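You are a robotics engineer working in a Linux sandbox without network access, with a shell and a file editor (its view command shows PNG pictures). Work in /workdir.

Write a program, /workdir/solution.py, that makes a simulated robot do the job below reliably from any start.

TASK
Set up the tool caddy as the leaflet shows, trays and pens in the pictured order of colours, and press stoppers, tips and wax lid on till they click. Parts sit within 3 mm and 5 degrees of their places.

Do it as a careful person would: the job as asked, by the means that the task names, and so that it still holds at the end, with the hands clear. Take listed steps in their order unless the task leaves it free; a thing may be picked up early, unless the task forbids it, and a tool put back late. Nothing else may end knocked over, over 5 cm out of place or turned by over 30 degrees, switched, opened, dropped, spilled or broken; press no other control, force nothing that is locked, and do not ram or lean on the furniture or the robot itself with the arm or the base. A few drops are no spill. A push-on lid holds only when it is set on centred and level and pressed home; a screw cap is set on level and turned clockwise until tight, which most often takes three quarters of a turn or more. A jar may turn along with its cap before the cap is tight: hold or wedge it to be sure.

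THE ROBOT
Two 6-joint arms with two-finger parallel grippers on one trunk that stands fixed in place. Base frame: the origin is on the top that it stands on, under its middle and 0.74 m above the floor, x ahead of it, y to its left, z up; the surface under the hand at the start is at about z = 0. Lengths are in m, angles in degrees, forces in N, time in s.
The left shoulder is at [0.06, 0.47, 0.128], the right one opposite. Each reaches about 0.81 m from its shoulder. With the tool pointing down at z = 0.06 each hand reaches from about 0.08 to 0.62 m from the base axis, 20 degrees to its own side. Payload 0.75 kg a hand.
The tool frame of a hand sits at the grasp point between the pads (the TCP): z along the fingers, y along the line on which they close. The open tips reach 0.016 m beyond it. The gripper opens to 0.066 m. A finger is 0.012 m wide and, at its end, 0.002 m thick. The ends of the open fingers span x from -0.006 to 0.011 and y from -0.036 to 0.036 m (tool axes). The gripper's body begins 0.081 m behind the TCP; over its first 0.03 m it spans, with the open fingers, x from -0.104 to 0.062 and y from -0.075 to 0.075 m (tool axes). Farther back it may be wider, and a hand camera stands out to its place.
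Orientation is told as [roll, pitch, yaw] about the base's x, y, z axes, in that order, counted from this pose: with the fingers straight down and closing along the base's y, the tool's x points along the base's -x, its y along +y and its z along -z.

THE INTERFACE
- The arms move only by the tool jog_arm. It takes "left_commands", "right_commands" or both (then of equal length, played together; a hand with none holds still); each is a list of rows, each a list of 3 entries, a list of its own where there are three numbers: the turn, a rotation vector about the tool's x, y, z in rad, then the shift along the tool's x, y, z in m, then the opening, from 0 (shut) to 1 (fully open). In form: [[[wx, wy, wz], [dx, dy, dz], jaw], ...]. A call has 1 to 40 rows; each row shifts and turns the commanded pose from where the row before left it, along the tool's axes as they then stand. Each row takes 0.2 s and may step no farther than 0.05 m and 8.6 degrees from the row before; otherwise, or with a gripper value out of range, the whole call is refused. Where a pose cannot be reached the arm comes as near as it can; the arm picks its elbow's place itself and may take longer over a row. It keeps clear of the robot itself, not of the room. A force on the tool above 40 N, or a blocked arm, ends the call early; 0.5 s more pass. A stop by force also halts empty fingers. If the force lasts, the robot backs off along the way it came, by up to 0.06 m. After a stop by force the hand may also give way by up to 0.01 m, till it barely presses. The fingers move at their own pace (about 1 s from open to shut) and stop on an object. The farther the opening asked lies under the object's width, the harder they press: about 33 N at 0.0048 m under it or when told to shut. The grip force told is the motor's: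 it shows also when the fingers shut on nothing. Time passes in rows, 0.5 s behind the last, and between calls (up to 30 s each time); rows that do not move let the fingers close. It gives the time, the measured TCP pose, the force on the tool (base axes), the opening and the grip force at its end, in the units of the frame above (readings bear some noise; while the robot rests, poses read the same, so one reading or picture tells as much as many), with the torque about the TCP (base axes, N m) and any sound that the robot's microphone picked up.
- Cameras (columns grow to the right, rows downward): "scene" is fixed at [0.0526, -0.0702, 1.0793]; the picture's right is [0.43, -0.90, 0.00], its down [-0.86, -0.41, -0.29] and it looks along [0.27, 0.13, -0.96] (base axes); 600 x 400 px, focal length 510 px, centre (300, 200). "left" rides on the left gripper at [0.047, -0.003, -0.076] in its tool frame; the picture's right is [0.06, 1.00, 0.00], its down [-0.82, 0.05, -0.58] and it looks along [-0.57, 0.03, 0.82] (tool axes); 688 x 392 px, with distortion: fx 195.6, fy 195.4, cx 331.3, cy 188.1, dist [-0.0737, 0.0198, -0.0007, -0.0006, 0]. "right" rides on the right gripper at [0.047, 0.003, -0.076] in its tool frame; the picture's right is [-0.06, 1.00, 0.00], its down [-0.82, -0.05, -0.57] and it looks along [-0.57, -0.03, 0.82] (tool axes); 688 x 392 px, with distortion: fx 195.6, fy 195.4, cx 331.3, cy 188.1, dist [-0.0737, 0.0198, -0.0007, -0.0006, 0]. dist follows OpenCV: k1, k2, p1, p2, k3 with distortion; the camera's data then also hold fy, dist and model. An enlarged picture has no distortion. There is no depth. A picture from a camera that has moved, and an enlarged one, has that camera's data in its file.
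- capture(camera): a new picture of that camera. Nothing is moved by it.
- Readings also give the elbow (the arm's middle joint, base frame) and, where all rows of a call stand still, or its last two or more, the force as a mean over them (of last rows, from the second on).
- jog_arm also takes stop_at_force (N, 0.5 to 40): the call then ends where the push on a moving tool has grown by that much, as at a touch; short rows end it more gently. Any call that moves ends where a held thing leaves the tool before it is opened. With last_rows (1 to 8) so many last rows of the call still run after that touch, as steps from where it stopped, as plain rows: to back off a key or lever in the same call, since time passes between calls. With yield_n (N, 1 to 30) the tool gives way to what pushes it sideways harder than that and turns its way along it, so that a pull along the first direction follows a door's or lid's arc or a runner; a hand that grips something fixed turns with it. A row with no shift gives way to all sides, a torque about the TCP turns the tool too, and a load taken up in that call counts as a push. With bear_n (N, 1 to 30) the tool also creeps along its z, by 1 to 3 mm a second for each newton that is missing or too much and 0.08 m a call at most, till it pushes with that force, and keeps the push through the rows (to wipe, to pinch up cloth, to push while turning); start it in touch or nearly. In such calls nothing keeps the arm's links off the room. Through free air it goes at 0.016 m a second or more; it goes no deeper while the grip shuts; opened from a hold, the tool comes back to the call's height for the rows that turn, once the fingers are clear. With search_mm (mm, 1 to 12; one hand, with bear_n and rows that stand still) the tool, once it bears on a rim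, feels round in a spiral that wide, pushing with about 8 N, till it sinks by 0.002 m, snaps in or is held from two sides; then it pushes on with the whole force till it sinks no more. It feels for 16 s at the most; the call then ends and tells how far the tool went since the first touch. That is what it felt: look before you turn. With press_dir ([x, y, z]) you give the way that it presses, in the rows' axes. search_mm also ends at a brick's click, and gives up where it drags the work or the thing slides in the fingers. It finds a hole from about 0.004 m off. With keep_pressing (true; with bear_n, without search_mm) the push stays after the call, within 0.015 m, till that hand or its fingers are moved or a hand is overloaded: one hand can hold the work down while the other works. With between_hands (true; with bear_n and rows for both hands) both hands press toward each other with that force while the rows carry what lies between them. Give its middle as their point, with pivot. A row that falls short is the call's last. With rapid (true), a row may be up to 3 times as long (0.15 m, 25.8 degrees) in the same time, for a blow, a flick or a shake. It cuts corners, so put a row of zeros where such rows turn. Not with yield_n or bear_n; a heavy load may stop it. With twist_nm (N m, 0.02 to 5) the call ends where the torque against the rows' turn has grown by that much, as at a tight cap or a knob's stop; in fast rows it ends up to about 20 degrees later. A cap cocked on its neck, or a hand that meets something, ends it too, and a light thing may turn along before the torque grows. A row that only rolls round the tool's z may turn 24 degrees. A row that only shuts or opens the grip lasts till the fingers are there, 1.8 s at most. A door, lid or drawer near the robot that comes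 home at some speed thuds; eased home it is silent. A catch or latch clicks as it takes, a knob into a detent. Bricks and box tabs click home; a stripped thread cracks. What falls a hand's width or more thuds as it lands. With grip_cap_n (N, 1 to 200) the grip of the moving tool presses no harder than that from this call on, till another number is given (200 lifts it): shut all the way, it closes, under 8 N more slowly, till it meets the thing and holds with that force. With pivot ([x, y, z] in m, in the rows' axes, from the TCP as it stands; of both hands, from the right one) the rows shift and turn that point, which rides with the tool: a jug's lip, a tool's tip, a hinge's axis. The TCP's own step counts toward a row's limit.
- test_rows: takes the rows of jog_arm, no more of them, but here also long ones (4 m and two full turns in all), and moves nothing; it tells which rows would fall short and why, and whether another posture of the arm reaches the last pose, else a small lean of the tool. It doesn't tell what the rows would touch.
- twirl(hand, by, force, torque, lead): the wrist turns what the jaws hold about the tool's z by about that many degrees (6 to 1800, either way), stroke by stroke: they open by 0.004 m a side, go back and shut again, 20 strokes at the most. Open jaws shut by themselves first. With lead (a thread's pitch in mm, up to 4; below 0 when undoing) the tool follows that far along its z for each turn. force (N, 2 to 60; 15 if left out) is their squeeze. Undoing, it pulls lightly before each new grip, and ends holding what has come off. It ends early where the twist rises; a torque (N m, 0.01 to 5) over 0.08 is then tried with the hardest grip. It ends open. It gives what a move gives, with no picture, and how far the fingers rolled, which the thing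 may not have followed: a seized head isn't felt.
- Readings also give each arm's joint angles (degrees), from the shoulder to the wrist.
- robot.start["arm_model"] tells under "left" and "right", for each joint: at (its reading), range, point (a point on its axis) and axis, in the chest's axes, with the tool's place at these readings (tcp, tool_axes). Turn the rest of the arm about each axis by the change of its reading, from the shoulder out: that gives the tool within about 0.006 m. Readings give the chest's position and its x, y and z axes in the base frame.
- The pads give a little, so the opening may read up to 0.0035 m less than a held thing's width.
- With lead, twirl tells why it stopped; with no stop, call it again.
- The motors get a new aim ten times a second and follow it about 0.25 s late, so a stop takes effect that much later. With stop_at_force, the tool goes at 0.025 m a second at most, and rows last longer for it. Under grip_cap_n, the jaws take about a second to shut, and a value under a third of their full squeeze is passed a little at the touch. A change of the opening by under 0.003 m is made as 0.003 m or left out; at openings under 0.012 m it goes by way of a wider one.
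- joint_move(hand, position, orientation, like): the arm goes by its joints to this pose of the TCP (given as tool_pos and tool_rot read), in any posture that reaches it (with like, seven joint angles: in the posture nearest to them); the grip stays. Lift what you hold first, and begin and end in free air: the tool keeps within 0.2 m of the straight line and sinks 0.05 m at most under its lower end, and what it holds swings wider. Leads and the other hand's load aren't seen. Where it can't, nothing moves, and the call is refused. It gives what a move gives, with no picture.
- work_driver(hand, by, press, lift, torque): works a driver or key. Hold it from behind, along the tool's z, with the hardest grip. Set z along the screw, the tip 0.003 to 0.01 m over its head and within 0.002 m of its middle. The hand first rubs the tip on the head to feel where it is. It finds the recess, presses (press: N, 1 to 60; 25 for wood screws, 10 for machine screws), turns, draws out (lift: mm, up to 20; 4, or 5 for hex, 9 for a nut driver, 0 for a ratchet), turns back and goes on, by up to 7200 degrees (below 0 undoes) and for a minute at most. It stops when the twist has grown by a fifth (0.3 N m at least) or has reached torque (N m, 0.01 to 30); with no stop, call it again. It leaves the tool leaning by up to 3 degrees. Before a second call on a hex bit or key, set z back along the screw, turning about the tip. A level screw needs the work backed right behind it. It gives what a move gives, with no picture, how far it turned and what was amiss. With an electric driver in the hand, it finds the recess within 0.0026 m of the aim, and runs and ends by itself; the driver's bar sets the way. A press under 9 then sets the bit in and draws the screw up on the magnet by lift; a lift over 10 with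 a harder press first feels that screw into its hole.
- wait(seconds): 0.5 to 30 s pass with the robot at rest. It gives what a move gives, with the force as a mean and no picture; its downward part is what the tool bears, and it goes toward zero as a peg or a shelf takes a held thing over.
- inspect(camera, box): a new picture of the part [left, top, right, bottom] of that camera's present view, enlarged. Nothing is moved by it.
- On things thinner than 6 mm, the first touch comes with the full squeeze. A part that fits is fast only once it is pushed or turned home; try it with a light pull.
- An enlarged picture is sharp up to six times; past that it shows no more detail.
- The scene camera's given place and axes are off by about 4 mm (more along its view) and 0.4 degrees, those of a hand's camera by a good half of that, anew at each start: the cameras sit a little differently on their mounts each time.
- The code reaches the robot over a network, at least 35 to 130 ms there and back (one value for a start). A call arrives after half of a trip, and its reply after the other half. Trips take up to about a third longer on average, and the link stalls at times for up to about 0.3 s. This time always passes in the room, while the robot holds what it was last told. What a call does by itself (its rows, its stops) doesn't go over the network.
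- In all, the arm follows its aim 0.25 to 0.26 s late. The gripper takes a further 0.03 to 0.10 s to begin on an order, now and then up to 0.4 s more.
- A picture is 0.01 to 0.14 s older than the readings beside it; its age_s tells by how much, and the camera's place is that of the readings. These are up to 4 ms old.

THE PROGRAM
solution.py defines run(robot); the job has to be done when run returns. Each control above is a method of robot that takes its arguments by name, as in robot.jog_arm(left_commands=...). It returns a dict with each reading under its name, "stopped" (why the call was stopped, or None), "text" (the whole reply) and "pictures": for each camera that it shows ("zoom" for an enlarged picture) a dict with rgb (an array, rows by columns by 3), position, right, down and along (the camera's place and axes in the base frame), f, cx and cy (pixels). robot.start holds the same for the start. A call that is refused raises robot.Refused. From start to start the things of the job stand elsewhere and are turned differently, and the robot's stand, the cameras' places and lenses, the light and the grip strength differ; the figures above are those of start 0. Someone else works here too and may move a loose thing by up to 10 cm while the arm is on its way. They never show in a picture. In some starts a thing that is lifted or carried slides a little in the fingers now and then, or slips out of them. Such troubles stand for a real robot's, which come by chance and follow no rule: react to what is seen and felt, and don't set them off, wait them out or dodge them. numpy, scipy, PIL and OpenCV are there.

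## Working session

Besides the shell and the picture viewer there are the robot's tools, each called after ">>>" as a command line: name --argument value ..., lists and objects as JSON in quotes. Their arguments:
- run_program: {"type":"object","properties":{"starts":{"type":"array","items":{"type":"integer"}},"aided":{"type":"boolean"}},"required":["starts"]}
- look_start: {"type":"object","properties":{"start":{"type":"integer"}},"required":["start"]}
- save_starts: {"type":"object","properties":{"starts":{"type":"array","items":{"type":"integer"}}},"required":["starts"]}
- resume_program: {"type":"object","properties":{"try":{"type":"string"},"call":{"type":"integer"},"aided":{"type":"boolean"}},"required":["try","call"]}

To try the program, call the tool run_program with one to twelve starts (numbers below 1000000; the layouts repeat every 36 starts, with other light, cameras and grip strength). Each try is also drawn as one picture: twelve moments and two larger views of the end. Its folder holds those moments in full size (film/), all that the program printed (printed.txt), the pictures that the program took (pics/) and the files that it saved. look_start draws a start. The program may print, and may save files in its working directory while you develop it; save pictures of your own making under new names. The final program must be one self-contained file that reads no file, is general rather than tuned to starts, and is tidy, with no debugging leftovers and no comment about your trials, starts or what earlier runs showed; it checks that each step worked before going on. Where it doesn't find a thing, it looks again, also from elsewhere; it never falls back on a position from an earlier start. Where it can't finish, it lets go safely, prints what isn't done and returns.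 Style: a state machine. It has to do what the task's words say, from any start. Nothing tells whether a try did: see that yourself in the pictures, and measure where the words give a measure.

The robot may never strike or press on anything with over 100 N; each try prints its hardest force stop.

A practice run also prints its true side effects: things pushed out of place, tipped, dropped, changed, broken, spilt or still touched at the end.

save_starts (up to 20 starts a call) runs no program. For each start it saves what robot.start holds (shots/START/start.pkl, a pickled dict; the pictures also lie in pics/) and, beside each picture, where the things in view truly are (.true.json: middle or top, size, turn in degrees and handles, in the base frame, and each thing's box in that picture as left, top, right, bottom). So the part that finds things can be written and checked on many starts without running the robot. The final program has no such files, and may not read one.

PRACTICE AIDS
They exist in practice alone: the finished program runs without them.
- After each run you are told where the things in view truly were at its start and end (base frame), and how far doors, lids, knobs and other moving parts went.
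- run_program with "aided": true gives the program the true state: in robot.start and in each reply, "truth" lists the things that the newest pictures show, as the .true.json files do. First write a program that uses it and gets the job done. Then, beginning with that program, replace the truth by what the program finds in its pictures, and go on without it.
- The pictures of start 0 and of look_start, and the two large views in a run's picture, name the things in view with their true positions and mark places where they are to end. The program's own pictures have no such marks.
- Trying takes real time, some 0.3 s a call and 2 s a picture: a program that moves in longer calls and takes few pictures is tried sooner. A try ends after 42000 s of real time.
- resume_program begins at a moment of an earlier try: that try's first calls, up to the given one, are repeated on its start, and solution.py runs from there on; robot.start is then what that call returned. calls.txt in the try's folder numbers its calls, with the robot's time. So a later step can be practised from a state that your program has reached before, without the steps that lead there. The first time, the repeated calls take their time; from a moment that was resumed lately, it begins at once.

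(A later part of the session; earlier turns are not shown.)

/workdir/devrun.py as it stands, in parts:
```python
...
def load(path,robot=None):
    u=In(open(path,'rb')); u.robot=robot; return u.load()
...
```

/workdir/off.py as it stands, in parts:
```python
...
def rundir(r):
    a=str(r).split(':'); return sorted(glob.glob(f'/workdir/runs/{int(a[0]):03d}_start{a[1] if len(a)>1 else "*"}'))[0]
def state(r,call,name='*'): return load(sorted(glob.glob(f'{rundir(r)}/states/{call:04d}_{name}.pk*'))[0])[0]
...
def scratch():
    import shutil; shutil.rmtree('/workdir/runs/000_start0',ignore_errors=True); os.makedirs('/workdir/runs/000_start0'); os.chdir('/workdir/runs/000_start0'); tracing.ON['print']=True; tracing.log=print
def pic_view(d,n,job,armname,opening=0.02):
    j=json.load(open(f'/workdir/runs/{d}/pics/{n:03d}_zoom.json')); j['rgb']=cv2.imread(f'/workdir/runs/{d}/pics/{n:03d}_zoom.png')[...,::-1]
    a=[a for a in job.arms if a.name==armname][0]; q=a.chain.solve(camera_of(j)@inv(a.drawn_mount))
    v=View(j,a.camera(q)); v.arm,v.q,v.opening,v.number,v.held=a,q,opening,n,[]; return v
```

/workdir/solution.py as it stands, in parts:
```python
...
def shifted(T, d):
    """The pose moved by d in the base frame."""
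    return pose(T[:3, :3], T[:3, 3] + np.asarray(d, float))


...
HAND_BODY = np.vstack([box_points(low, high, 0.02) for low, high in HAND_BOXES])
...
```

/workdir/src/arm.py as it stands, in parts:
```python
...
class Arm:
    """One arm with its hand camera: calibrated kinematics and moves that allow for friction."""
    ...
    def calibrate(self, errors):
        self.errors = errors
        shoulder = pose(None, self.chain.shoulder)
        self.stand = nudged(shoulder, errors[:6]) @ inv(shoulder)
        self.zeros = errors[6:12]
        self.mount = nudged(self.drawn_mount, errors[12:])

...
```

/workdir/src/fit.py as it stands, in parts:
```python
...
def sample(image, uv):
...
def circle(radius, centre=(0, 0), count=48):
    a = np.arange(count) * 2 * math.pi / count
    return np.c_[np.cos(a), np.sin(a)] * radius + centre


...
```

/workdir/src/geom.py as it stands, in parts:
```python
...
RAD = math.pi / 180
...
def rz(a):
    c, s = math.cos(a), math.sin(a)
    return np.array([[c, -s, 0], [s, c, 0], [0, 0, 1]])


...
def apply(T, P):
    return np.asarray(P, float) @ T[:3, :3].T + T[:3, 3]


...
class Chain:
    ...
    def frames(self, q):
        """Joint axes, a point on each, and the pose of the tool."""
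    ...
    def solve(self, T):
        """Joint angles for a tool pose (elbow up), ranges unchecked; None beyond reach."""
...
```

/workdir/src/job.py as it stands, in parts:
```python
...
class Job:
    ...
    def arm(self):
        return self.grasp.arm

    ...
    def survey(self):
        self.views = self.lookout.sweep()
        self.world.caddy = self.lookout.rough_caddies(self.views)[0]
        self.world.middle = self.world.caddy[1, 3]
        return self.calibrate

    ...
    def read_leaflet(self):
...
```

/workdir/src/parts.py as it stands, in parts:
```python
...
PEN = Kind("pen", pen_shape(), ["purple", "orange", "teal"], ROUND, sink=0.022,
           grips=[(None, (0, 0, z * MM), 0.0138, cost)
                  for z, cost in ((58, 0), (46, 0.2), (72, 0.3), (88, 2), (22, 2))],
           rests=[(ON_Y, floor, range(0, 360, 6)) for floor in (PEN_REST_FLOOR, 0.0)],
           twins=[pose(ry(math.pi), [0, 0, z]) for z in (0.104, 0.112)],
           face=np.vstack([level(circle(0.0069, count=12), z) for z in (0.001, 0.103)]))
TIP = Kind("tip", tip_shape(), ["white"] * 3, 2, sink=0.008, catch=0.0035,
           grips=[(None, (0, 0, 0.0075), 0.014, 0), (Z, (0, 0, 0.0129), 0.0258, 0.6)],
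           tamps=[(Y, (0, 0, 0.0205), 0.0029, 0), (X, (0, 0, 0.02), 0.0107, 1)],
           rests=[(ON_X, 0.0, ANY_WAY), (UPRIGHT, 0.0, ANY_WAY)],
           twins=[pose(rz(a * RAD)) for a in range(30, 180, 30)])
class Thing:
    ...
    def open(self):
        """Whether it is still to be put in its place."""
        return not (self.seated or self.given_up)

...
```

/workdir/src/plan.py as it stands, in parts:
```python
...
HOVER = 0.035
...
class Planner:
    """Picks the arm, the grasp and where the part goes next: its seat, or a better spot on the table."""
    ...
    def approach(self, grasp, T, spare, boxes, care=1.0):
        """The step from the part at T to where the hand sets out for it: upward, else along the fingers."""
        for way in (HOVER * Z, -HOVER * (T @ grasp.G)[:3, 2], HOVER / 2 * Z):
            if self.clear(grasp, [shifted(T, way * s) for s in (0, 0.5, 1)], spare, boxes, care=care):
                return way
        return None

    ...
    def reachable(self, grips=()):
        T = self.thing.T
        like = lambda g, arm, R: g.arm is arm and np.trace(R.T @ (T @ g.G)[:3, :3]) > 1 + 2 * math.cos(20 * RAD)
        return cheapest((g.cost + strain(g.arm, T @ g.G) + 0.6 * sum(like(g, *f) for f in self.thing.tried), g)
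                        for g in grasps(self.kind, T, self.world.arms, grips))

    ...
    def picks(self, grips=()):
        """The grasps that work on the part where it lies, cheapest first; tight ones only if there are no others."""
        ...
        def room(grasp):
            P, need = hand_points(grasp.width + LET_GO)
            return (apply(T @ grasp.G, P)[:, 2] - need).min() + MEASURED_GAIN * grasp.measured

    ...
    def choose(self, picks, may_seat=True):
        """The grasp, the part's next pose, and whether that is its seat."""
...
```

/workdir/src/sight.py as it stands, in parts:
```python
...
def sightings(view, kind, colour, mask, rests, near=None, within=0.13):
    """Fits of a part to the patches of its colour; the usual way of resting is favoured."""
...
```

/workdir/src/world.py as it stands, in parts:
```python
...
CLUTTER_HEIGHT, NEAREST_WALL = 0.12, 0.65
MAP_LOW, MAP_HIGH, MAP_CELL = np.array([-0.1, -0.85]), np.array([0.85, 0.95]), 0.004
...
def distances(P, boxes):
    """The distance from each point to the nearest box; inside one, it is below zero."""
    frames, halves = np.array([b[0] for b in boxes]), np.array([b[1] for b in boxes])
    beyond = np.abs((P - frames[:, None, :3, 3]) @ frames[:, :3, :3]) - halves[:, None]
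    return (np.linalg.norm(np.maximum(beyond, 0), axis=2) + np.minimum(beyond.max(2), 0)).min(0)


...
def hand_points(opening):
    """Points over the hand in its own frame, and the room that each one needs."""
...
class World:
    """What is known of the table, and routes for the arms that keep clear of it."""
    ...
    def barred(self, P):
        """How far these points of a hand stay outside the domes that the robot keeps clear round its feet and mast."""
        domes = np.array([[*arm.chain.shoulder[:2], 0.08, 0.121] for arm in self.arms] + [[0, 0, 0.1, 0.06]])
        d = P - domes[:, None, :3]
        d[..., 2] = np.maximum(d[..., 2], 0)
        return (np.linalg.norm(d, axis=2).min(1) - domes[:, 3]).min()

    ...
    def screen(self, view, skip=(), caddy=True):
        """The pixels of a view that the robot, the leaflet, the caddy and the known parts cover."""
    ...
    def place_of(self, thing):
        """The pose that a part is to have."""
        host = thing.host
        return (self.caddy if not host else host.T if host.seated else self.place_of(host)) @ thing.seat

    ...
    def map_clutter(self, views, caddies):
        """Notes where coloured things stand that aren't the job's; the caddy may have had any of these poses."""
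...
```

```bash
cd /workdir && ls runs/074_start6428/pics | grep png | sed -n 4,30p | tr '\n' ' '; cat > t70.py <<'E'
from off import *
r='75:6428'
job0=load(sorted(glob.glob(f'{rundir(r)}/states/*_plan.pk*'))[0])[0]; w0=job0.world
ns=sorted(int(os.path.basename(f)[:3]) for f in glob.glob('runs/074_start6428/pics/*_zoom.png'))
views=[pic_view('074_start6428',n,job0,'left' if k<12 else 'right',0.066) for k,n in enumerate(ns[:24])]
old=w0.clutter.copy(); w0.map_clutter(views,[w0.caddy])
job=state(r,421,'plan'); w=job.world; t=job.thing; print(t.name,t.T[:3,3])
out=[]
for c in (old,w0.clutter):
    w.clutter=c; P=Planner(w,t); picks=P.picks(); print(len(picks))
    try: print(P.choose(picks)[2])
    except Setback as e: print(e)
    im=np.dstack([(w.clutter>0)*255]*3).astype(np.uint8); px=lambda p:tuple(((np.array(p[:2])-MAP_LOW)/MAP_CELL).astype(int).tolist())
    cv2.circle(im,px(t.middle),3,(0,0,255),-1); cv2.circle(im,px(job.arms[1].chain.shoulder),30,(255,0,0),1)
    out.append(cv2.resize(im[:200].transpose(1,0,2)[::-1,::-1],None,fx=2,fy=2))
print(ns[-120:])
late=[cv2.resize(cv2.imread(f'runs/074_start6428/pics/{n:03d}_zoom.png'),(400,237)) for n in ns[-8:-4]]
cv2.imwrite('v/a.png',np.hstack(out+[np.vstack(late[:2]),np.vstack(late[2:])]))
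E
python t70.py
```

```text
005_zoom.png 006_zoom.png 007_zoom.png 009_zoom.png 010_zoom.png 011_zoom.png 013_zoom.png 014_zoom.png 015_zoom.png 018_zoom.png 019_zoom.png 020_zoom.png 025_zoom.png 026_zoom.png 027_zoom.png 029_zoom.png 030_zoom.png 031_zoom.png 033_zoom.png 034_zoom.png 035_zoom.png 038_zoom.png 039_zoom.png 040_zoom.png 042_zoom.png 045_zoom.png 047_zoom.png tip of the purple pen [ 0.2296 -0.4814  0.0076]
3
False
3
False
[185, 187, 189, 194, 197, 198, 199, 214, 216, 220, 225, 227, 234, 237, 242, 245, 246, 247, 267, 269, 271, 280, 282, 283, 284, 300, 302, 304, 306, 309, 311, 313, 318, 320, 321, 322, 342, 345, 347, 354, 356, 364, 367, 374, 376, 377, 378, 392, 394, 396, 404, 406, 407, 408, 429, 431, 433, 439, 441, 442, 443, 457, 459, 461, 463, 465, 467, 469, 471, 474, 476, 478, 484, 486, 495, 498, 500, 502, 509, 511, 512, 513, 524, 526, 528, 533, 535, 536, 537, 547, 549, 552, 557, 559, 560, 561, 571, 573, 575, 580, 583, 584, 585, 601, 603, 605, 607, 613, 615, 616, 617, 633, 635, 637, 639, 641, 643, 645, 647, 650]
```

View /workdir/v/a.png

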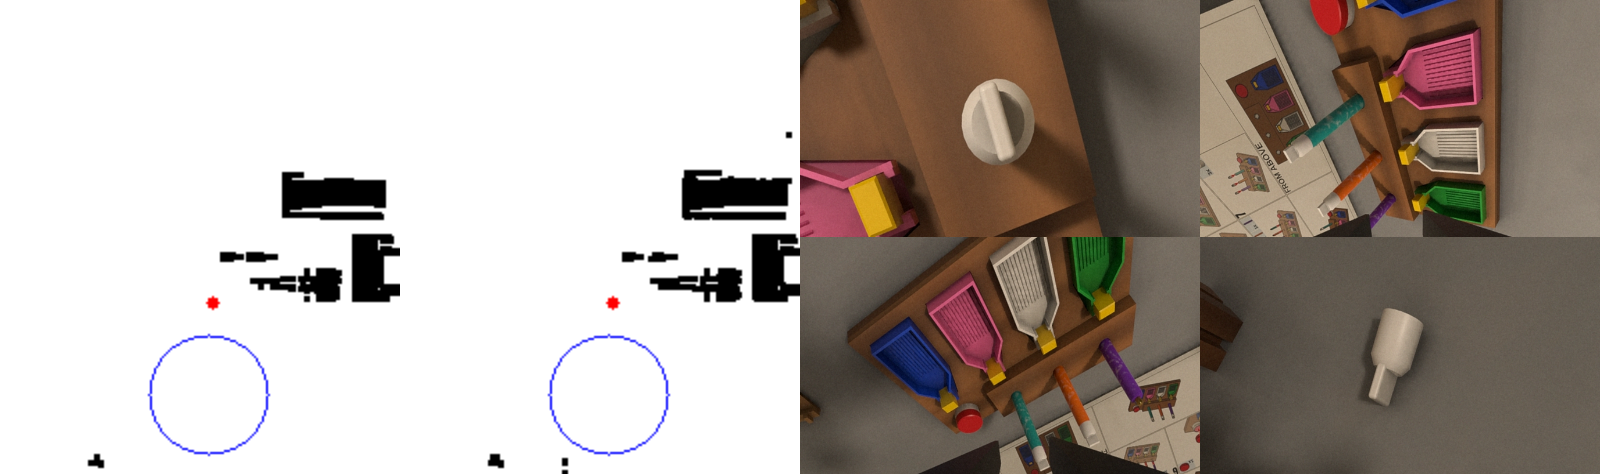

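```bash
cd /workdir && sed -n 140,311p src/look.py; cat > t71.py <<'E'
from off import *
import collections,time
r='75:6428'
job=state(r,421,'plan'); w=job.world; t=job.thing; T0=t.T.copy(); print(T0.round(3)); print([(x.name,x.seated) for x in w.things if not x.seated])
rng=np.random.default_rng(1)
for k in range(24):
    d=rng.normal(0,0.003,2); yaw=rng.normal(0,3); roll=rng.normal(0,15)
    T=T0.copy(); T[:3,:3]=rz(yaw*RAD)@T0[:3,:3]@rz(roll*RAD); T[:2,3]+=d; t.T=T
    P=Planner(w,t); picks=P.picks(); t0=time.time()
    try: res=P.choose(picks)[2]
    except Setback as e: res='FAIL'
    print((d*1000).round(1),round(yaw,1),round(roll),len(picks),[round(g.width*1000) for _,g in picks],res,round(time.time()-t0,1),flush=True)
E
python t71.py
```

```text
        for _ in range(5):
            arm = self.watch(row.mean(0), 0.3, (15, 30, 45, 60), facing=leaflet[:3, 2], used=used)
            view = arm.look(row)
            for kind, drawn in ((TRAY, TRAYS_DRAWN), (PEN, PENS_DRAWN)):
                best[kind] = max(best[kind], read_order(view, leaflet, kind, drawn), key=lambda o: o[1])
            trace("orders", view.number, *best.values())
            if all(sure > 0.8 for _, sure in best.values()):
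                break
        if any(sure < 0.2 for _, sure in best.values()):
            raise Setback("the leaflet's colours can't be read")
        return best[TRAY][0], best[PEN][0]

    # The parts

    def find_parts(self, views, least=GOOD_MERIT):
        """Notes where the views of a sweep show the parts whose places aren't known."""
        world = self.world
        missing = [t for t in world.things if t.T is None]
        for kind, colour in sorted(dict.fromkeys((t.kind, t.colour) for t in missing), key=lambda k: k[1] == "white"):
            masks = [world.screen(v) for v in views]
            for rests in (kind.rests[:1], kind.rests):
                things = [t for t in missing if (t.kind, t.colour) == (kind, colour) and t.T is None]
                fits = [f for v, mask in zip(views, masks) if things for f in sightings(v, kind, colour, mask, rests)]
                for fit in fits:
                    fit.middle = apply(fit.T, kind.middle)
                    fit.merit -= 0.2 * sum(k is kind and np.linalg.norm(fit.middle - m) < 0.02 for k, m in self.refuted)
                for fit in sorted(fits, key=lambda f: -f.merit):
                    taken = any(t.kind is kind and t.T is not None and np.linalg.norm(fit.middle - t.middle) < 0.02
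                                for t in world.things)
                    if things and fit.merit > least and world.in_area(fit.middle) and not taken:
                        trace("found", kind.name, colour, fit.merit, fit.middle * 1000)
                        world.put(things.pop(0), fit.T)

    def examine(self, thing):
        """Takes close looks at a loose part till its pose is plain; if it has gone, wider ones round its place."""
        world, kind = self.world, thing.kind
        size, misses, used = np.linalg.norm(kind.half), 0, []
        for _ in range(6):
            distance, within = (0.3, 0.16) if misses else (0.15 + size, 0.02)
            middle = thing.middle
            arm = self.watch(middle + 0.012 * Z, distance, (0, 15, 30), [thing], used=used)
            view = arm.look(middle + level(circle(size + within, count=8), 0))
            mask = world.screen(view, [thing])
            fits = sightings(view, kind, thing.colour, mask, kind.rests, middle, within)
            stayed = judged(view, kind, fit_resting(view, kind, thing.T, 0.003, mask), 0.7, mask)
            fit = max(fits + [stayed] * (stayed.score > 0.75), key=lambda f: f.merit, default=None)
            trace("examine", thing.name, view.number, *[f"{f.merit:.2f}/{f.lead:.2f}" for f in fits + [stayed]])
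            if fit and fit.merit > GOOD_MERIT:
                trace_fit("examine " + thing.name, view, fit, thing.T)
                same_way_up = abs(fit.T[2, 2] - thing.T[2, 2]) < 0.5
                world.put(thing, fit.T)
                if not misses and same_way_up and fit.lead > 0.04 and fit.score > (0.8, 0.72)[len(used) > 2]:
                    return True
                misses = 0
            else:
                misses += 1
                if misses > 2:
                    break
        self.refuted.append((kind, thing.middle))
        thing.T = None
        return False

    def lying(self, arm, thing):
        """Fits a part that lies under the open hand."""
        view = arm.look(thing.corners(0.008))
        fit = fit_resting(view, thing.kind, thing.T, 0.003, finger_mask(view), self.world.bodies([thing]), 0.0008)
        trace_fit("lying " + thing.name, view, fit, thing.T)
        return fit

    def held(self, arm, doubt=0.0003):
        """Measures the hold on a part, which is known to within doubt unless it has slid; tells whether it was seen."""
        kind = arm.thing.kind
        view = arm.look(apply(arm.tool() @ arm.hold, kind.corners + 0.004 * np.sign(kind.corners - kind.middle)))
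        tool, pads = arm.tool(view.q), inv(arm.hold) @ pose(None, FINGER_END)
        fingers = [(finger_shapes(view.opening + 0.003), tool)]

        def swung(angle):
            return tool @ arm.hold @ pads @ pose(ry(angle * RAD)) @ inv(pads)

        def fit_from(guess, shift, turn, slide=0.0):
            gripped = inv(guess) @ tool @ pose(None, FINGER_END)
            prior = spread([shift, min(shift, 0.001), shift], [min(turn, 2), turn, min(turn, 2)], gripped)
            return fit_pose([view], kind.group, guess, freed(prior, 4 * turn * (kind is TIP)),
                            min(0.003, 0.001 + shift), fingers, slide=slide)

        def slid_part(angles, slides):
            yield from (fit_from(swung(angle), 0.004, 6, slide) for angle in angles for slide in slides)
            yield fit_from(swung(0) @ pose(None, 0.005 * Z), 0.002, 2)

        def slid_pen(angles, least, change=np.eye(4)):
            """A pen's upper end is so near the camera that only a fine search finds it."""
            shifts = lattice((0.011, 0.001, 0.011), 0.0005) @ tool[:3, :3].T
            guesses = likeliest_poses(view, kind.group, [swung(a) @ change for a in angles], shifts, fingers, 5)
            yield from (f for f in (fit_from(guess, 0.002, 2) for guess in guesses) if f.score > least)

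        if kind is PEN:
            searches = [(0.9, 0.03, slid_pen(range(-8, 9), 0.75)), (0.86, 0.07, slid_pen(range(-70, 71, 2), 0.86)),
                        (0.82, 0.08, slid_pen(range(-8, 9), 0.86, kind.twins[0]))]
        else:
            searches = [(0.85, 0.12, slid_part((0, -12, 12, -25, 25), (0, 0.008))),
                        (0.72, 0.12, slid_part(range(-70, 71, 10), (0.006, 0.016)))]
        fit = fit_from(swung(0), doubt, 1500 * doubt)
        trace_fit("held " + arm.thing.name, view, fit, tool @ arm.hold)
        for enough, lead, tries in searches:
            best = best_fit([fit, *tries]) if fit.score < enough else fit
            if best.score > fit.score + lead:
                fit = best
                trace_fit("slid " + arm.thing.name, view, best, tool @ arm.hold)
        if fit.score > FAIR_FIT:
            arm.hold = inv(tool) @ fit.T
        return fit.score > FAIR_FIT

    def host_in(self, view, host):
        """The pose of the part that a held part goes on; as it was last seen, where the held one hides it."""
        prior = spread([0.0006, 0.0006, 0.00002], [1.5, 1.5, 0.1] if host.kind is PEN else 0.6)
        blockers = self.world.bodies([host]) + view.held
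        fit = fit_pose([view], host.kind.group, host.T, prior, 0.003, blockers, [finger_mask(view)])
        trace_fit("host " + host.name, view, fit, host.T)
        if sum(map(len, fit.traces)) < 30:
            return host.T
        if fit.score < FAIR_FIT:
            raise Setback(f"the {host.name} isn't as it should be")
        return fit.T

    def seated_in(self, view, thing):
        """Fits a part at its place on the caddy."""
        aside = 0.002 if thing.kind is TIP else 0.001
        prior = freed(spread([aside, aside, 0.002], 2.5), 10 * (thing.kind is TIP))
        guesses = [thing.T @ pose(rz(turn * RAD)) for turn in ((0, -15, 15) if thing.kind is TIP else (0,))]
        blockers, masks = self.world.bodies([thing]), [finger_mask(view)]
        fit = best_fit(fit_pose([view], thing.kind.group, T, prior, 0.003, blockers, masks) for T in guesses)
        trace_fit("seated " + thing.name, view, fit, thing.kind.nearest(self.world.place_of(thing), fit.T))
        return fit

    def in_place(self, thing):
        """The best fit of a part at its place, from up to three sides."""
        best, used, tilts = Fit(thing.T), [], (30, 45) if thing.kind is TIP else (45, 60)
        while len(used) < 3 and best.score < 0.8:
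            arm = self.watch(thing.middle + 0.02 * Z, 0.16, tilts, [thing], used=used)
            view = arm.look(thing.corners(0.025))
            before = self.world.caddy
            self.caddy_in(view, 0.002, [] if thing.seated else [(thing.kind.shape, thing.T)])
            change = self.world.caddy @ inv(before)
            best.T, thing.T = change @ best.T, thing.T if thing.seated else change @ thing.T
            best = best_fit([best, self.seated_in(view, thing)])
        return best

    def blade(self, tip):
        """How far a seated tip's blade is turned from where it was thought to be, as seen from straight above."""
        arm = self.watch(tip.middle + 0.012 * Z, 0.125, (0, 10, 20, 30), [tip], facing=10 * Z)
        view = arm.look(tip.corners(0.002))
        fit = self.seated_in(view, tip)
        if fit.score < FAIR_FIT:
            raise Setback("its blade can't be made out")
        return blade_turn(view, shifted(tip.T, (apply(fit.T, tip.kind.middle) - tip.middle) * [1, 1, 0]))

    def doubtful(self):
        """The seated parts that two views of the whole caddy don't bear out."""
        world, used = self.world, []
        left = [t for t in world.things if t.seated]
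        for _ in range(2):
            middle, front = apply(world.caddy, [0, 0, 0.06]), -world.caddy[:3, 1]
            arm = self.watch(middle, 0.28, (30, 45), world.things, facing=front, used=used)
            view = arm.look(np.vstack([apply(world.caddy, CADDY.corners)] + [t.corners() for t in left]))
            if not self.caddy_in(view, 0.003):
                self.find_caddy()
                continue
            fits = [(t, self.seated_in(view, t)) for t in left]
            left = [t for t, fit in fits if fit.score < 0.8 or gap(fit.T, t.T)[0] > 0.003]
            if not left:
                break
        return left
[[-0.006 -0.332  0.943  0.23 ]
 [ 0.01   0.943  0.332 -0.481]
 [-1.     0.012 -0.002  0.008]
 [ 0.     0.     0.     1.   ]]
[('purple pen', False), ('orange pen', False), ('teal pen', False), ('tip of the purple pen', False), ('tip of the orange pen', False), ('tip of the teal pen', False)]
[1.  2.5] 1.0 -20 4 [14, 14, 14, 14] False 0.4
[2.7 1.3] -1.6 9 1 [14] False 0.4
[1.1 0.9] 0.1 8 3 [14, 14, 14] False 0.4
[-2.2 -0.5] -1.4 9 1 [14] False 0.4
[ 0.1 -0.9] -2.3 -4 4 [14, 14, 14, 14] False 0.5
[ 0.  -0.8] 3.9 15 2 [14, 14] False 0.4
[-8.1 -5.7] -0.5 -6 4 [14, 14, 14, 14] False 0.4
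[0.6 0.7] 6.4 -17 3 [14, 14, 14] False 0.4
[-1.1  6.1] 1.9 10 4 [14, 14, 14, 14] False 0.4
[-1.5 -4.9] 0.5 2 3 [14, 14, 14] False 0.4
[-3.7 -2. ] -0.2 -14 4 [14, 14, 14, 14] False 0.4
[-0.3  0.3] 0.1 -8 3 [14, 14, 14] False 0.4
[1.8 2.7] 1.0 -12 3 [14, 14, 14] False 0.4
[ 2.2 -1.5] 2.6 -16 4 [14, 14, 14, 14] False 0.4
[ 2.7 -0.1] -3.7 -5 4 [14, 14, 14, 14] False 0.4
[0.2 0.8] -2.9 -17 1 [14] False 0.4
[ 0.6 -1.4] 0.7 11 1 [14] False 0.3
[-4.9  0.8] 3.7 -4 3 [14, 14, 14] False 0.4
[-2.4  2.3] 0.8 13 3 [14, 14, 14] False 0.4
[-1.  -4.4] -0.3 -7 3 [14, 14, 14] False 0.4
[2.3 0.6] -4.9 -18 4 [14, 14, 14, 14] False 0.4
[2.7 2. ] -1.9 0 2 [14, 14] False 0.5
[1.3 1.4] 2.6 4 3 [14, 14, 14] False 0.4
[-0.3 -0.8] 3.2 -34 3 [14, 14, 14] False 0.3
```

```bash
cd /workdir && ls runs/075_start6428/states | head -8; sed -n 195,240p src/arm.py; cat > t72.py <<'E'
from off import *
import arm as A, world as W
r='75:6428'
job=load(sorted(glob.glob(f'{rundir(r)}/states/*_survey.pk*'))[0])[0]; w=job.world
D='074_start6428'
ns=sorted(int(os.path.basename(f)[:3]) for f in glob.glob(f'/workdir/runs/{D}/pics/*_zoom.png')); queue=list(ns)
def zoom(self,box):
    n=queue.pop(0); v=pic_view(D,n,job,self.name,0.066); self.q=v.q; return v
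A.Arm.zoom=zoom; A.Arm.look=zoom
W.World.reach=lambda self,arm,goal,opening=None: goal is not None
scratch()
job.survey(); job.calibrate(); job.read_leaflet()
print(queue[:3],w.wall,w.middle)
pickle.dump(job,open('/workdir/j74.pkl','wb'))
E
python t72.py 2>&1 | tail -50
```

```text
0000_start.pkl
0002_survey.pkl
0035_calibrate.pkl
0069_read_leaflet.pkl
0071_choose.pkl
0071_locate.pkl
0073_pick.pkl
0073_plan.pkl
    def bear(self, T, point, force):
        """Heads for a pose, pushing with a force (base axes) at a point of the tool."""
        q = self.solve(T, 0)
        if q is None:
            raise Setback("a push is out of reach")
        axes, points, tool = self.chain.frames(self.q + self.zeros)
        self.follow([q] * 4, free=False, push=np.cross(axes, apply(tool, point) - points) @ force / self.STIFFNESS)

    def ease(self):
        """Takes all push off the tool, where it stands."""
        self.push, self.goal = 0.0, self.tool()
        self.send([self.q - self.play(self.q)[0] + self.bias] * 2)

    # Pictures

    def aimed(self, eye, target, up):
        """The tool pose that puts the camera at eye, with the target in the part of its view above the fingers."""
        along = unit(np.subtract(target, eye))
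        right = unit(np.cross(along, up))
        return pose(np.c_[right, np.cross(along, right), along] @ rx(-27 * RAD), eye) @ inv(self.mount)

    def look(self, points=None, most=6.0):
        """An enlarged picture that holds these points (base frame), or the whole view."""
        low, high = np.zeros(2), self.size.astype(float)
        if points is not None:
            C = apply(inv(self.camera()), points)
            xy = np.clip(C[:, :2] / np.maximum(C[:, 2:], 0.01), -2, 2)
            square = np.minimum((xy ** 2).sum(1, keepdims=True), 4)
            k1, k2 = self.optics["dist"][:2]
            uv = xy * (1 + k1 * square + k2 * square ** 2) * self.optics["f"] + [self.optics["cx"], self.optics["cy"]]
            uv = np.clip(uv, 0, self.size)
            half = self.size * max(0.5 / most, (np.ptp(uv, axis=0) / self.size).max() / 2)
            middle = np.clip((uv.min(0) + uv.max(0)) / 2, half, self.size - half)
            low, high = middle - half, middle + half
        return self.zoom(np.r_[low, high])

    def zoom(self, box):
        reply = self.robot.inspect(camera=self.name, box=[int(round(b)) for b in box])
        self.listen(reply)
        picture = reply["pictures"]["zoom"]
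        q = self.fuse(camera_of(picture) @ inv(self.drawn_mount))
        view = View(picture, self.camera(q))
        view.arm, view.q, view.opening = self, q, self.width
        view.held = [(self.thing.kind.shape, self.tool(q) @ self.hold)] if self.thing else []
        trace_view(view)
        return view
    . fit 042_calibrate 0.93 [15.4 -1.4 6.4][6.8 -2.4 -173.0]
    . fit 045_calibrate 0.88 [9.2 5.8 14.9][4.1 -1.0 0.3]
    . fit 047_calibrate 0.94 [-0.3 0.6 -0.7][0.0 -0.3 -0.1]
    . fit 050_calibrate 0.91 [0.2 -0.1 0.6][-0.0 0.1 -0.0]
    . fit 054_calibrate 0.93 [10.9 2.1 3.9][0.8 -1.7 -1.6]
    . fit 056_calibrate 0.96 [-1.6 -4.0 -1.2][0.3 -0.2 -0.4]
    . fit 059_calibrate 0.87 [0.9 0.5 1.4][-0.1 0.1 -0.3]
    . fit 061_calibrate 0.93 [-0.0 0.2 0.9][0.1 0.1 -0.0]
    . leaflet 0.62 [523.9 56.9 4.0]
    . wall 9.08 0.22 735.30
    . fit 064_calibrate 0.96 [0.1 -0.2 0.5][0.0 0.1 0.0]
    . fit 066_calibrate 0.95 [0.7 -0.0 -0.1][-0.1 -0.1 -0.0]
    . fit 069_calibrate 0.90 [0.0 -0.0 -0.2][0.1 0.2 -0.1]
    . fit 071_calibrate 0.90 [0.6 -0.2 0.3][0.1 -0.0 0.0]
    . fit 076_calibrate 0.94 [-0.4 0.3 0.1][0.0 0.1 0.0]
    . fit 079_calibrate 0.93 [0.2 -0.2 0.1][-0.0 -0.1 0.0]
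    . fit 081_calibrate 0.95 [0.0 -0.1 -0.5][-0.0 -0.0 0.1]
    . fit 084_calibrate 0.93 [-0.3 0.0 -0.1][-0.0 0.1 0.0]
    . leaflet 0.61 [525.4 56.9 6.6]
    . wall 9.04 0.21 736.80
    . zeros [-0.0 -0.2 0.0 0.5 0.2 1.6] [-0.4 -0.2 0.1 0.8 1.0 5.9] caddy [327.8 -20.2]
    . orders 86 (['green', 'white', 'pink', 'blue'], np.float32(1.0)) (None, 0.0)
    . orders 89 (['green', 'white', 'pink', 'blue'], np.float32(1.0)) (['purple', 'orange', 'teal'], np.float32(1.0))
    . found tray green 2.18 [69.9 116.7 8.5]
    . found tray pink 2.20 [375.6 395.0 8.4]
    . found tray blue 2.19 [275.5 230.5 8.5]
    . found stopper yellow 2.15 [470.6 -24.8 4.9]
    . found stopper yellow 2.14 [407.7 200.8 4.9]
    . found stopper yellow 2.08 [171.3 247.3 4.8]
    . found stopper yellow 2.05 [466.3 349.0 5.0]
    . found wax pot wax 2.15 [105.8 -92.7 10.5]
    . found lid red 2.11 [420.8 -198.8 5.6]
    . found pen purple 2.17 [210.4 -345.4 18.8]
    . found pen orange 2.15 [239.9 -252.1 18.8]
    . found pen teal 2.13 [224.9 -299.6 18.8]
    . found tray white 2.15 [181.5 70.8 8.5]
    . found tip white 2.13 [242.0 -476.9 6.8]
    . found tip white 2.09 [185.5 -92.7 7.2]
    . found tip white 2.08 [415.6 -332.6 6.9]
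[92, 96, 105] 0.7368030118032851 -0.012500000000000011
```

```bash
cd /workdir && cat > t73.py <<'E'
from off import *
D='074_start6428'
job=pickle.load(open('/workdir/j74.pkl','rb')); w=job.world
for t in w.things:
    if t.kind not in (PEN,TIP): t.T=w.place_of(t); t.seated=True
t=[t for t in w.things if t.kind is TIP][0]; T0=t.T.copy(); print(T0.round(3))
ns=sorted(int(os.path.basename(f)[:3]) for f in glob.glob(f'/workdir/runs/{D}/pics/*_zoom.png'))
def parts(P,g,T,spare):
    a=g.arm; q=a.solve(T@g.G)
    if q is None: return np.zeros(1)
    H,need=hand_points(g.width+spare); _,j,F=a.chain.frames(q+a.zeros); Q=apply(a.stand@F,H)
    beside=sample(w.clutter,(Q[:,:2]-MAP_LOW)/MAP_CELL); cl=np.hypot(beside,np.maximum(Q[:,2]-CLUTTER_HEIGHT,0))-need
    low=Q[beside<0.008,2].min(initial=1)
    return np.array([(Q[:,2]-need).min(),(distances(Q,P.now[a])-need).min(),cl.min(),low,w.barred(apply(F,w.open_hand))])*1000
for n in [n for n in ns if 290<n<312 or 455<n<472 or n>636]:
    try: v=pic_view(D,n,job,'right',0.066)
    except Exception as e: continue
    t.T=T0; mask=w.screen(v,[t])
    fits=sightings(v,TIP,'white',mask,TIP.rests,t.middle,0.02)
    if not fits: continue
    f=max(fits,key=lambda f:f.merit); t.T=f.T; P=Planner(w,t); picks=P.picks()
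    try: res=P.choose(picks)[2]
    except Setback as e: res='FAIL'
    print(n,round(f.merit,2),(t.middle*1000).round(1),t.T[:3,2].round(2),t.T[2,:3].round(2),len(picks),res)
for c,g in P.reachable()[:14]:
    T=t.T@g.G; print(round(c,2),g.arm.name,round(g.width*1000),'z',T[:3,2].round(2),'x',T[:3,0].round(1),'table/box/clutter/low/dome',parts(P,g,t.T,0.009).round(0),P.approach(g,t.T,0.009,P.now) is not None)
E
python t73.py 2>&1 | tail -50
```

```text
Traceback (most recent call last):
  File "/workdir/t73.py", line 6, in <module>
    t=[t for t in w.things if t.kind is TIP][0]; T0=t.T.copy(); print(T0.round(3))
      ~~~~~~~~~~~~~~~~~~~~~~~~~~~~~~~~~~~~~~^^^
IndexError: list index out of range
```

```bash
cd /workdir && sed -i "s/^for t in w.things:/for t in w.things:\n    t.kind={k.name:k for k in (TRAY,STOPPER,POT,LID,PEN,TIP)}[t.kind.name]/" t73.py && python t73.py 2>&1 | tail -50
```

```text
[[-0.01  -0.322  0.947  0.23 ]
 [ 0.009  0.947  0.322 -0.481]
 [-1.     0.012 -0.007  0.007]
 [ 0.     0.     0.     1.   ]]
Traceback (most recent call last):
  File "/workdir/t73.py", line 19, in <module>
    t.T=T0; mask=w.screen(v,[t])
                 ~~~~~~~~^^^^^^^
  File "/workdir/src/world.py", line 241, in screen
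    _, joints, _ = view.arm.chain.frames(view.q)
                   ~~~~~~~~~~~~~~~~~~~~~^^^^^^^^
  File "/workdir/src/geom.py", line 116, in frames
    R1 = rz(s * q[0])
                ~^^^
TypeError: 'NoneType' object is not subscriptable
```

```bash
cd /workdir && sed -i "s/^    t.T=T0; mask/    if v.q is None: continue\n    t.T=T0; mask/" t73.py && python t73.py 2>&1 | tail -50
```

```text
[[-0.01  -0.322  0.947  0.23 ]
 [ 0.009  0.947  0.322 -0.481]
 [-1.     0.012 -0.007  0.007]
 [ 0.     0.     0.     1.   ]]
459 2.11 [ 241.8 -476.9    7.5] [ 0.94  0.33 -0.  ] [-1.    0.01 -0.  ] 2 False
461 2.12 [ 241.9 -476.8    7.6] [ 0.94  0.33 -0.  ] [-1.    0.02 -0.  ] 2 False
463 2.08 [ 241.7 -476.9    7.4] [ 0.94  0.33 -0.  ] [-1.    0.01 -0.  ] 2 False
465 2.08 [ 241.7 -476.8    7.5] [ 0.94  0.33 -0.  ] [-1.    0.01 -0.  ] 2 False
467 2.11 [ 241.7 -476.9    7.4] [ 0.94  0.33 -0.  ] [-1.    0.01 -0.  ] 2 False
469 2.11 [ 241.7 -476.8    7.5] [ 0.94  0.33 -0.  ] [-1.    0.01 -0.  ] 2 False
471 2.08 [ 241.9 -476.8    7.5] [ 0.94  0.33 -0.  ] [-1.    0.01 -0.  ] 2 False
641 2.11 [ 241.9 -476.9    7.4] [ 0.94  0.33 -0.  ] [-1.    0.01 -0.  ] 2 False
643 2.11 [ 241.7 -476.8    7.4] [ 0.94  0.33 -0.  ] [-1.    0.01 -0.  ] 2 False
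645 2.12 [ 241.8 -476.6    7.5] [0.94 0.33 0.  ] [-1.    0.01  0.  ] 2 False
647 2.1 [ 241.9 -477.     7.6] [ 0.94  0.33 -0.  ] [-1.    0.02 -0.  ] 2 False
0.0 right 14 z [-0. -0. -1.] x [0.9 0.3 0. ] table/box/clutter/low/dome [  5.  -3.  -4. 101. -30.] False
0.0 right 14 z [-0. -0. -1.] x [-0.9 -0.3 -0. ] table/box/clutter/low/dome [  5.  50.  -1. 101.   2.] False
0.02 right 14 z [-0.12 -0.04 -0.99] x [ 0.9  0.3 -0.1] table/box/clutter/low/dome [  4.  12.  -4.  99. -13.] False
0.02 right 14 z [ 0.12  0.04 -0.99] x [0.9 0.3 0.1] table/box/clutter/low/dome [   4.  -23.    2. 1000.  -46.] False
0.02 right 14 z [ 0.12  0.04 -0.99] x [-0.9 -0.3 -0.1] table/box/clutter/low/dome [  4.  36.  -4. 104. -12.] False
0.02 right 14 z [-0.12 -0.04 -0.99] x [-0.9 -0.3  0.1] table/box/clutter/low/dome [ 4. 53. -3. 98. 16.] False
0.07 right 14 z [-0.25 -0.08 -0.97] x [-0.9 -0.3  0.3] table/box/clutter/low/dome [ 3. 51. -4. 99. 31.] False
0.07 right 14 z [ 0.25  0.08 -0.97] x [0.9 0.3 0.3] table/box/clutter/low/dome [   3.  -37.   11. 1000.  -62.] False
0.07 right 14 z [ 0.25  0.08 -0.97] x [-0.9 -0.3 -0.3] table/box/clutter/low/dome [   3.   23.    7. 1000.  -23.] False
0.07 right 14 z [-0.25 -0.08 -0.97] x [ 0.9  0.3 -0.3] table/box/clutter/low/dome [ 3. 29. -4. 96.  6.] False
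0.15 right 14 z [-0.36 -0.12 -0.92] x [-0.9 -0.3  0.4] table/box/clutter/low/dome [ 3. 49. -8. 83. 42.] False
0.17 right 14 z [ 0.36  0.12 -0.92] x [-0.9 -0.3 -0.4] table/box/clutter/low/dome [   3.    9.   13. 1000.  -33.] False
0.17 right 14 z [-0.36 -0.12 -0.92] x [ 0.9  0.3 -0.4] table/box/clutter/low/dome [ 3. 48. -3. 98. 25.] False
0.18 right 14 z [ 0.36  0.12 -0.92] x [0.9 0.3 0.4] table/box/clutter/low/dome [   3.  -37.   16. 1000.  -77.] False
```

```bash
cd /workdir && cat >> t73.py <<'E'
print('care 0.3 margins')
for c,g in P.reachable()[:14]:
    a=g.arm; T=t.T
    row=[]
    for way in (HOVER * Z, -HOVER * (T @ g.G)[:3, 2], HOVER / 2 * Z):
        qs=[a.solve(shifted(T,way*s)@g.G) for s in (0,.5,1)]
        row.append([round(w.room(a,q,P.now[a],g.width+0.009,care=0.3)*1000,1) if q is not None else None for q in qs])
    print((T@g.G)[:3,2].round(2),row)
im=np.dstack([(w.clutter>0)*255]*3).astype(np.uint8); px=lambda p:tuple(((np.array(p[:2])-MAP_LOW)/MAP_CELL).astype(int).tolist())
cv2.circle(im,px(t.middle),1,(0,0,255),-1)
g=P.reachable()[5][1]
for p in apply(t.T@g.G,HAND_BODY):
    if p[2]<0.125: im[px(p)[::-1]]=(0,160,0)
cv2.imwrite('v/a.png',cv2.resize(im[40:130,50:130].transpose(1,0,2)[::-1,::-1],None,fx=7,fy=7,interpolation=0))
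E
python t73.py 2>&1 | tail -15; diff <(sed -n '/def picks/,/return cheapest/p' runs/074_start6428/solution.py) <(sed -n '/def picks/,/return cheapest/p' src/plan.py); sed -n 400,440p runs/074_start6428/calls.txt | tr '\n' ';'
```

```text
care 0.3 margins
[-0. -0. -1.] [[-30.1, -20.1, -8.3], [-30.1, -20.1, -8.3], [-30.1, -25.4, -20.1]]
[-0. -0. -1.] [[1.9, 4.5, 14.7], [1.9, 4.5, 14.7], [1.9, 4.3, 4.5]]
[-0.12 -0.04 -0.99] [[-12.6, -2.1, 9.9], [-12.6, -0.8, 12.2], [-12.6, -7.5, -2.1]]
[ 0.12  0.04 -0.99] [[-45.6, -37.0, -25.9], [-45.6, -38.1, -27.9], [-45.6, -41.7, -37.0]]
[ 0.12  0.04 -0.99] [[-11.5, -6.6, 0.6], [-11.5, -8.6, -3.1], [-11.5, -9.4, -6.6]]
[-0.12 -0.04 -0.99] [[2.8, 2.8, 11.9], [2.8, 3.6, 12.4], [2.8, 2.8, 2.8]]
[-0.25 -0.08 -0.97] [[1.5, 1.5, 11.8], [1.5, 3.0, 6.6], [1.5, 1.5, 1.5]]
[ 0.25  0.08 -0.97] [[-61.9, -51.4, -42.0], [-61.9, -54.1, -46.2], [-61.9, -55.6, -51.4]]
[ 0.25  0.08 -0.97] [[-23.4, -19.7, -13.2], [-23.4, -23.5, -20.5], [-23.4, -21.9, -19.7]]
[-0.25 -0.08 -0.97] [[2.0, 4.0, 10.9], [2.0, 1.5, 12.7], [2.0, 2.1, 4.0]]
[-0.36 -0.12 -0.92] [[-2.4, -0.2, 4.5], [-2.4, -2.4, -2.4], [-2.4, -2.4, -0.2]]
[ 0.36  0.12 -0.92] [[-33.1, -31.1, -26.0], [-33.1, -36.7, -36.7], [-33.1, -32.5, -31.1]]
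[-0.36 -0.12 -0.92] [[2.2, 3.1, 10.8], [2.2, 0.2, -1.8], [2.2, 2.2, 3.1]]
[ 0.36  0.12 -0.92] [[-77.3, -66.8, -56.9], [-77.3, -69.8, -65.0], [-77.3, -72.6, -66.8]]
400 651.0 s inspect;401 651.1 s inspect;402 652.6 s jog_arm;403 653.9 s jog_arm;404 655.3 s jog_arm;405 656.5 s jog_arm;406 657.8 s jog_arm;407 659.2 s jog_arm;408 660.6 s jog_arm;409 661.9 s jog_arm;410 662.9 s jog_arm;411 663.9 s jog_arm;412 665.5 s jog_arm;413 667.7 s jog_arm;414 667.8 s inspect;415 671.3 s jog_arm;416 671.4 s inspect;417 675.0 s jog_arm;418 675.1 s inspect;419 679.1 s jog_arm;420 679.2 s inspect;421 683.1 s jog_arm;422 683.2 s inspect;423 686.9 s jog_arm;424 687.0 s inspect;425 690.6 s jog_arm;426 690.6 s inspect;427 694.4 s jog_arm;428 694.4 s inspect;429 698.5 s jog_arm;430 698.5 s inspect;431 703.1 s jog_arm;432 703.2 s inspect;433 708.1 s jog_arm;434 708.2 s inspect;435 709.6 s jog_arm;436 711.0 s jog_arm;437 712.3 s jog_arm;438 713.3 s jog_arm;439 714.9 s jog_arm;440 714.9 s inspect;
```

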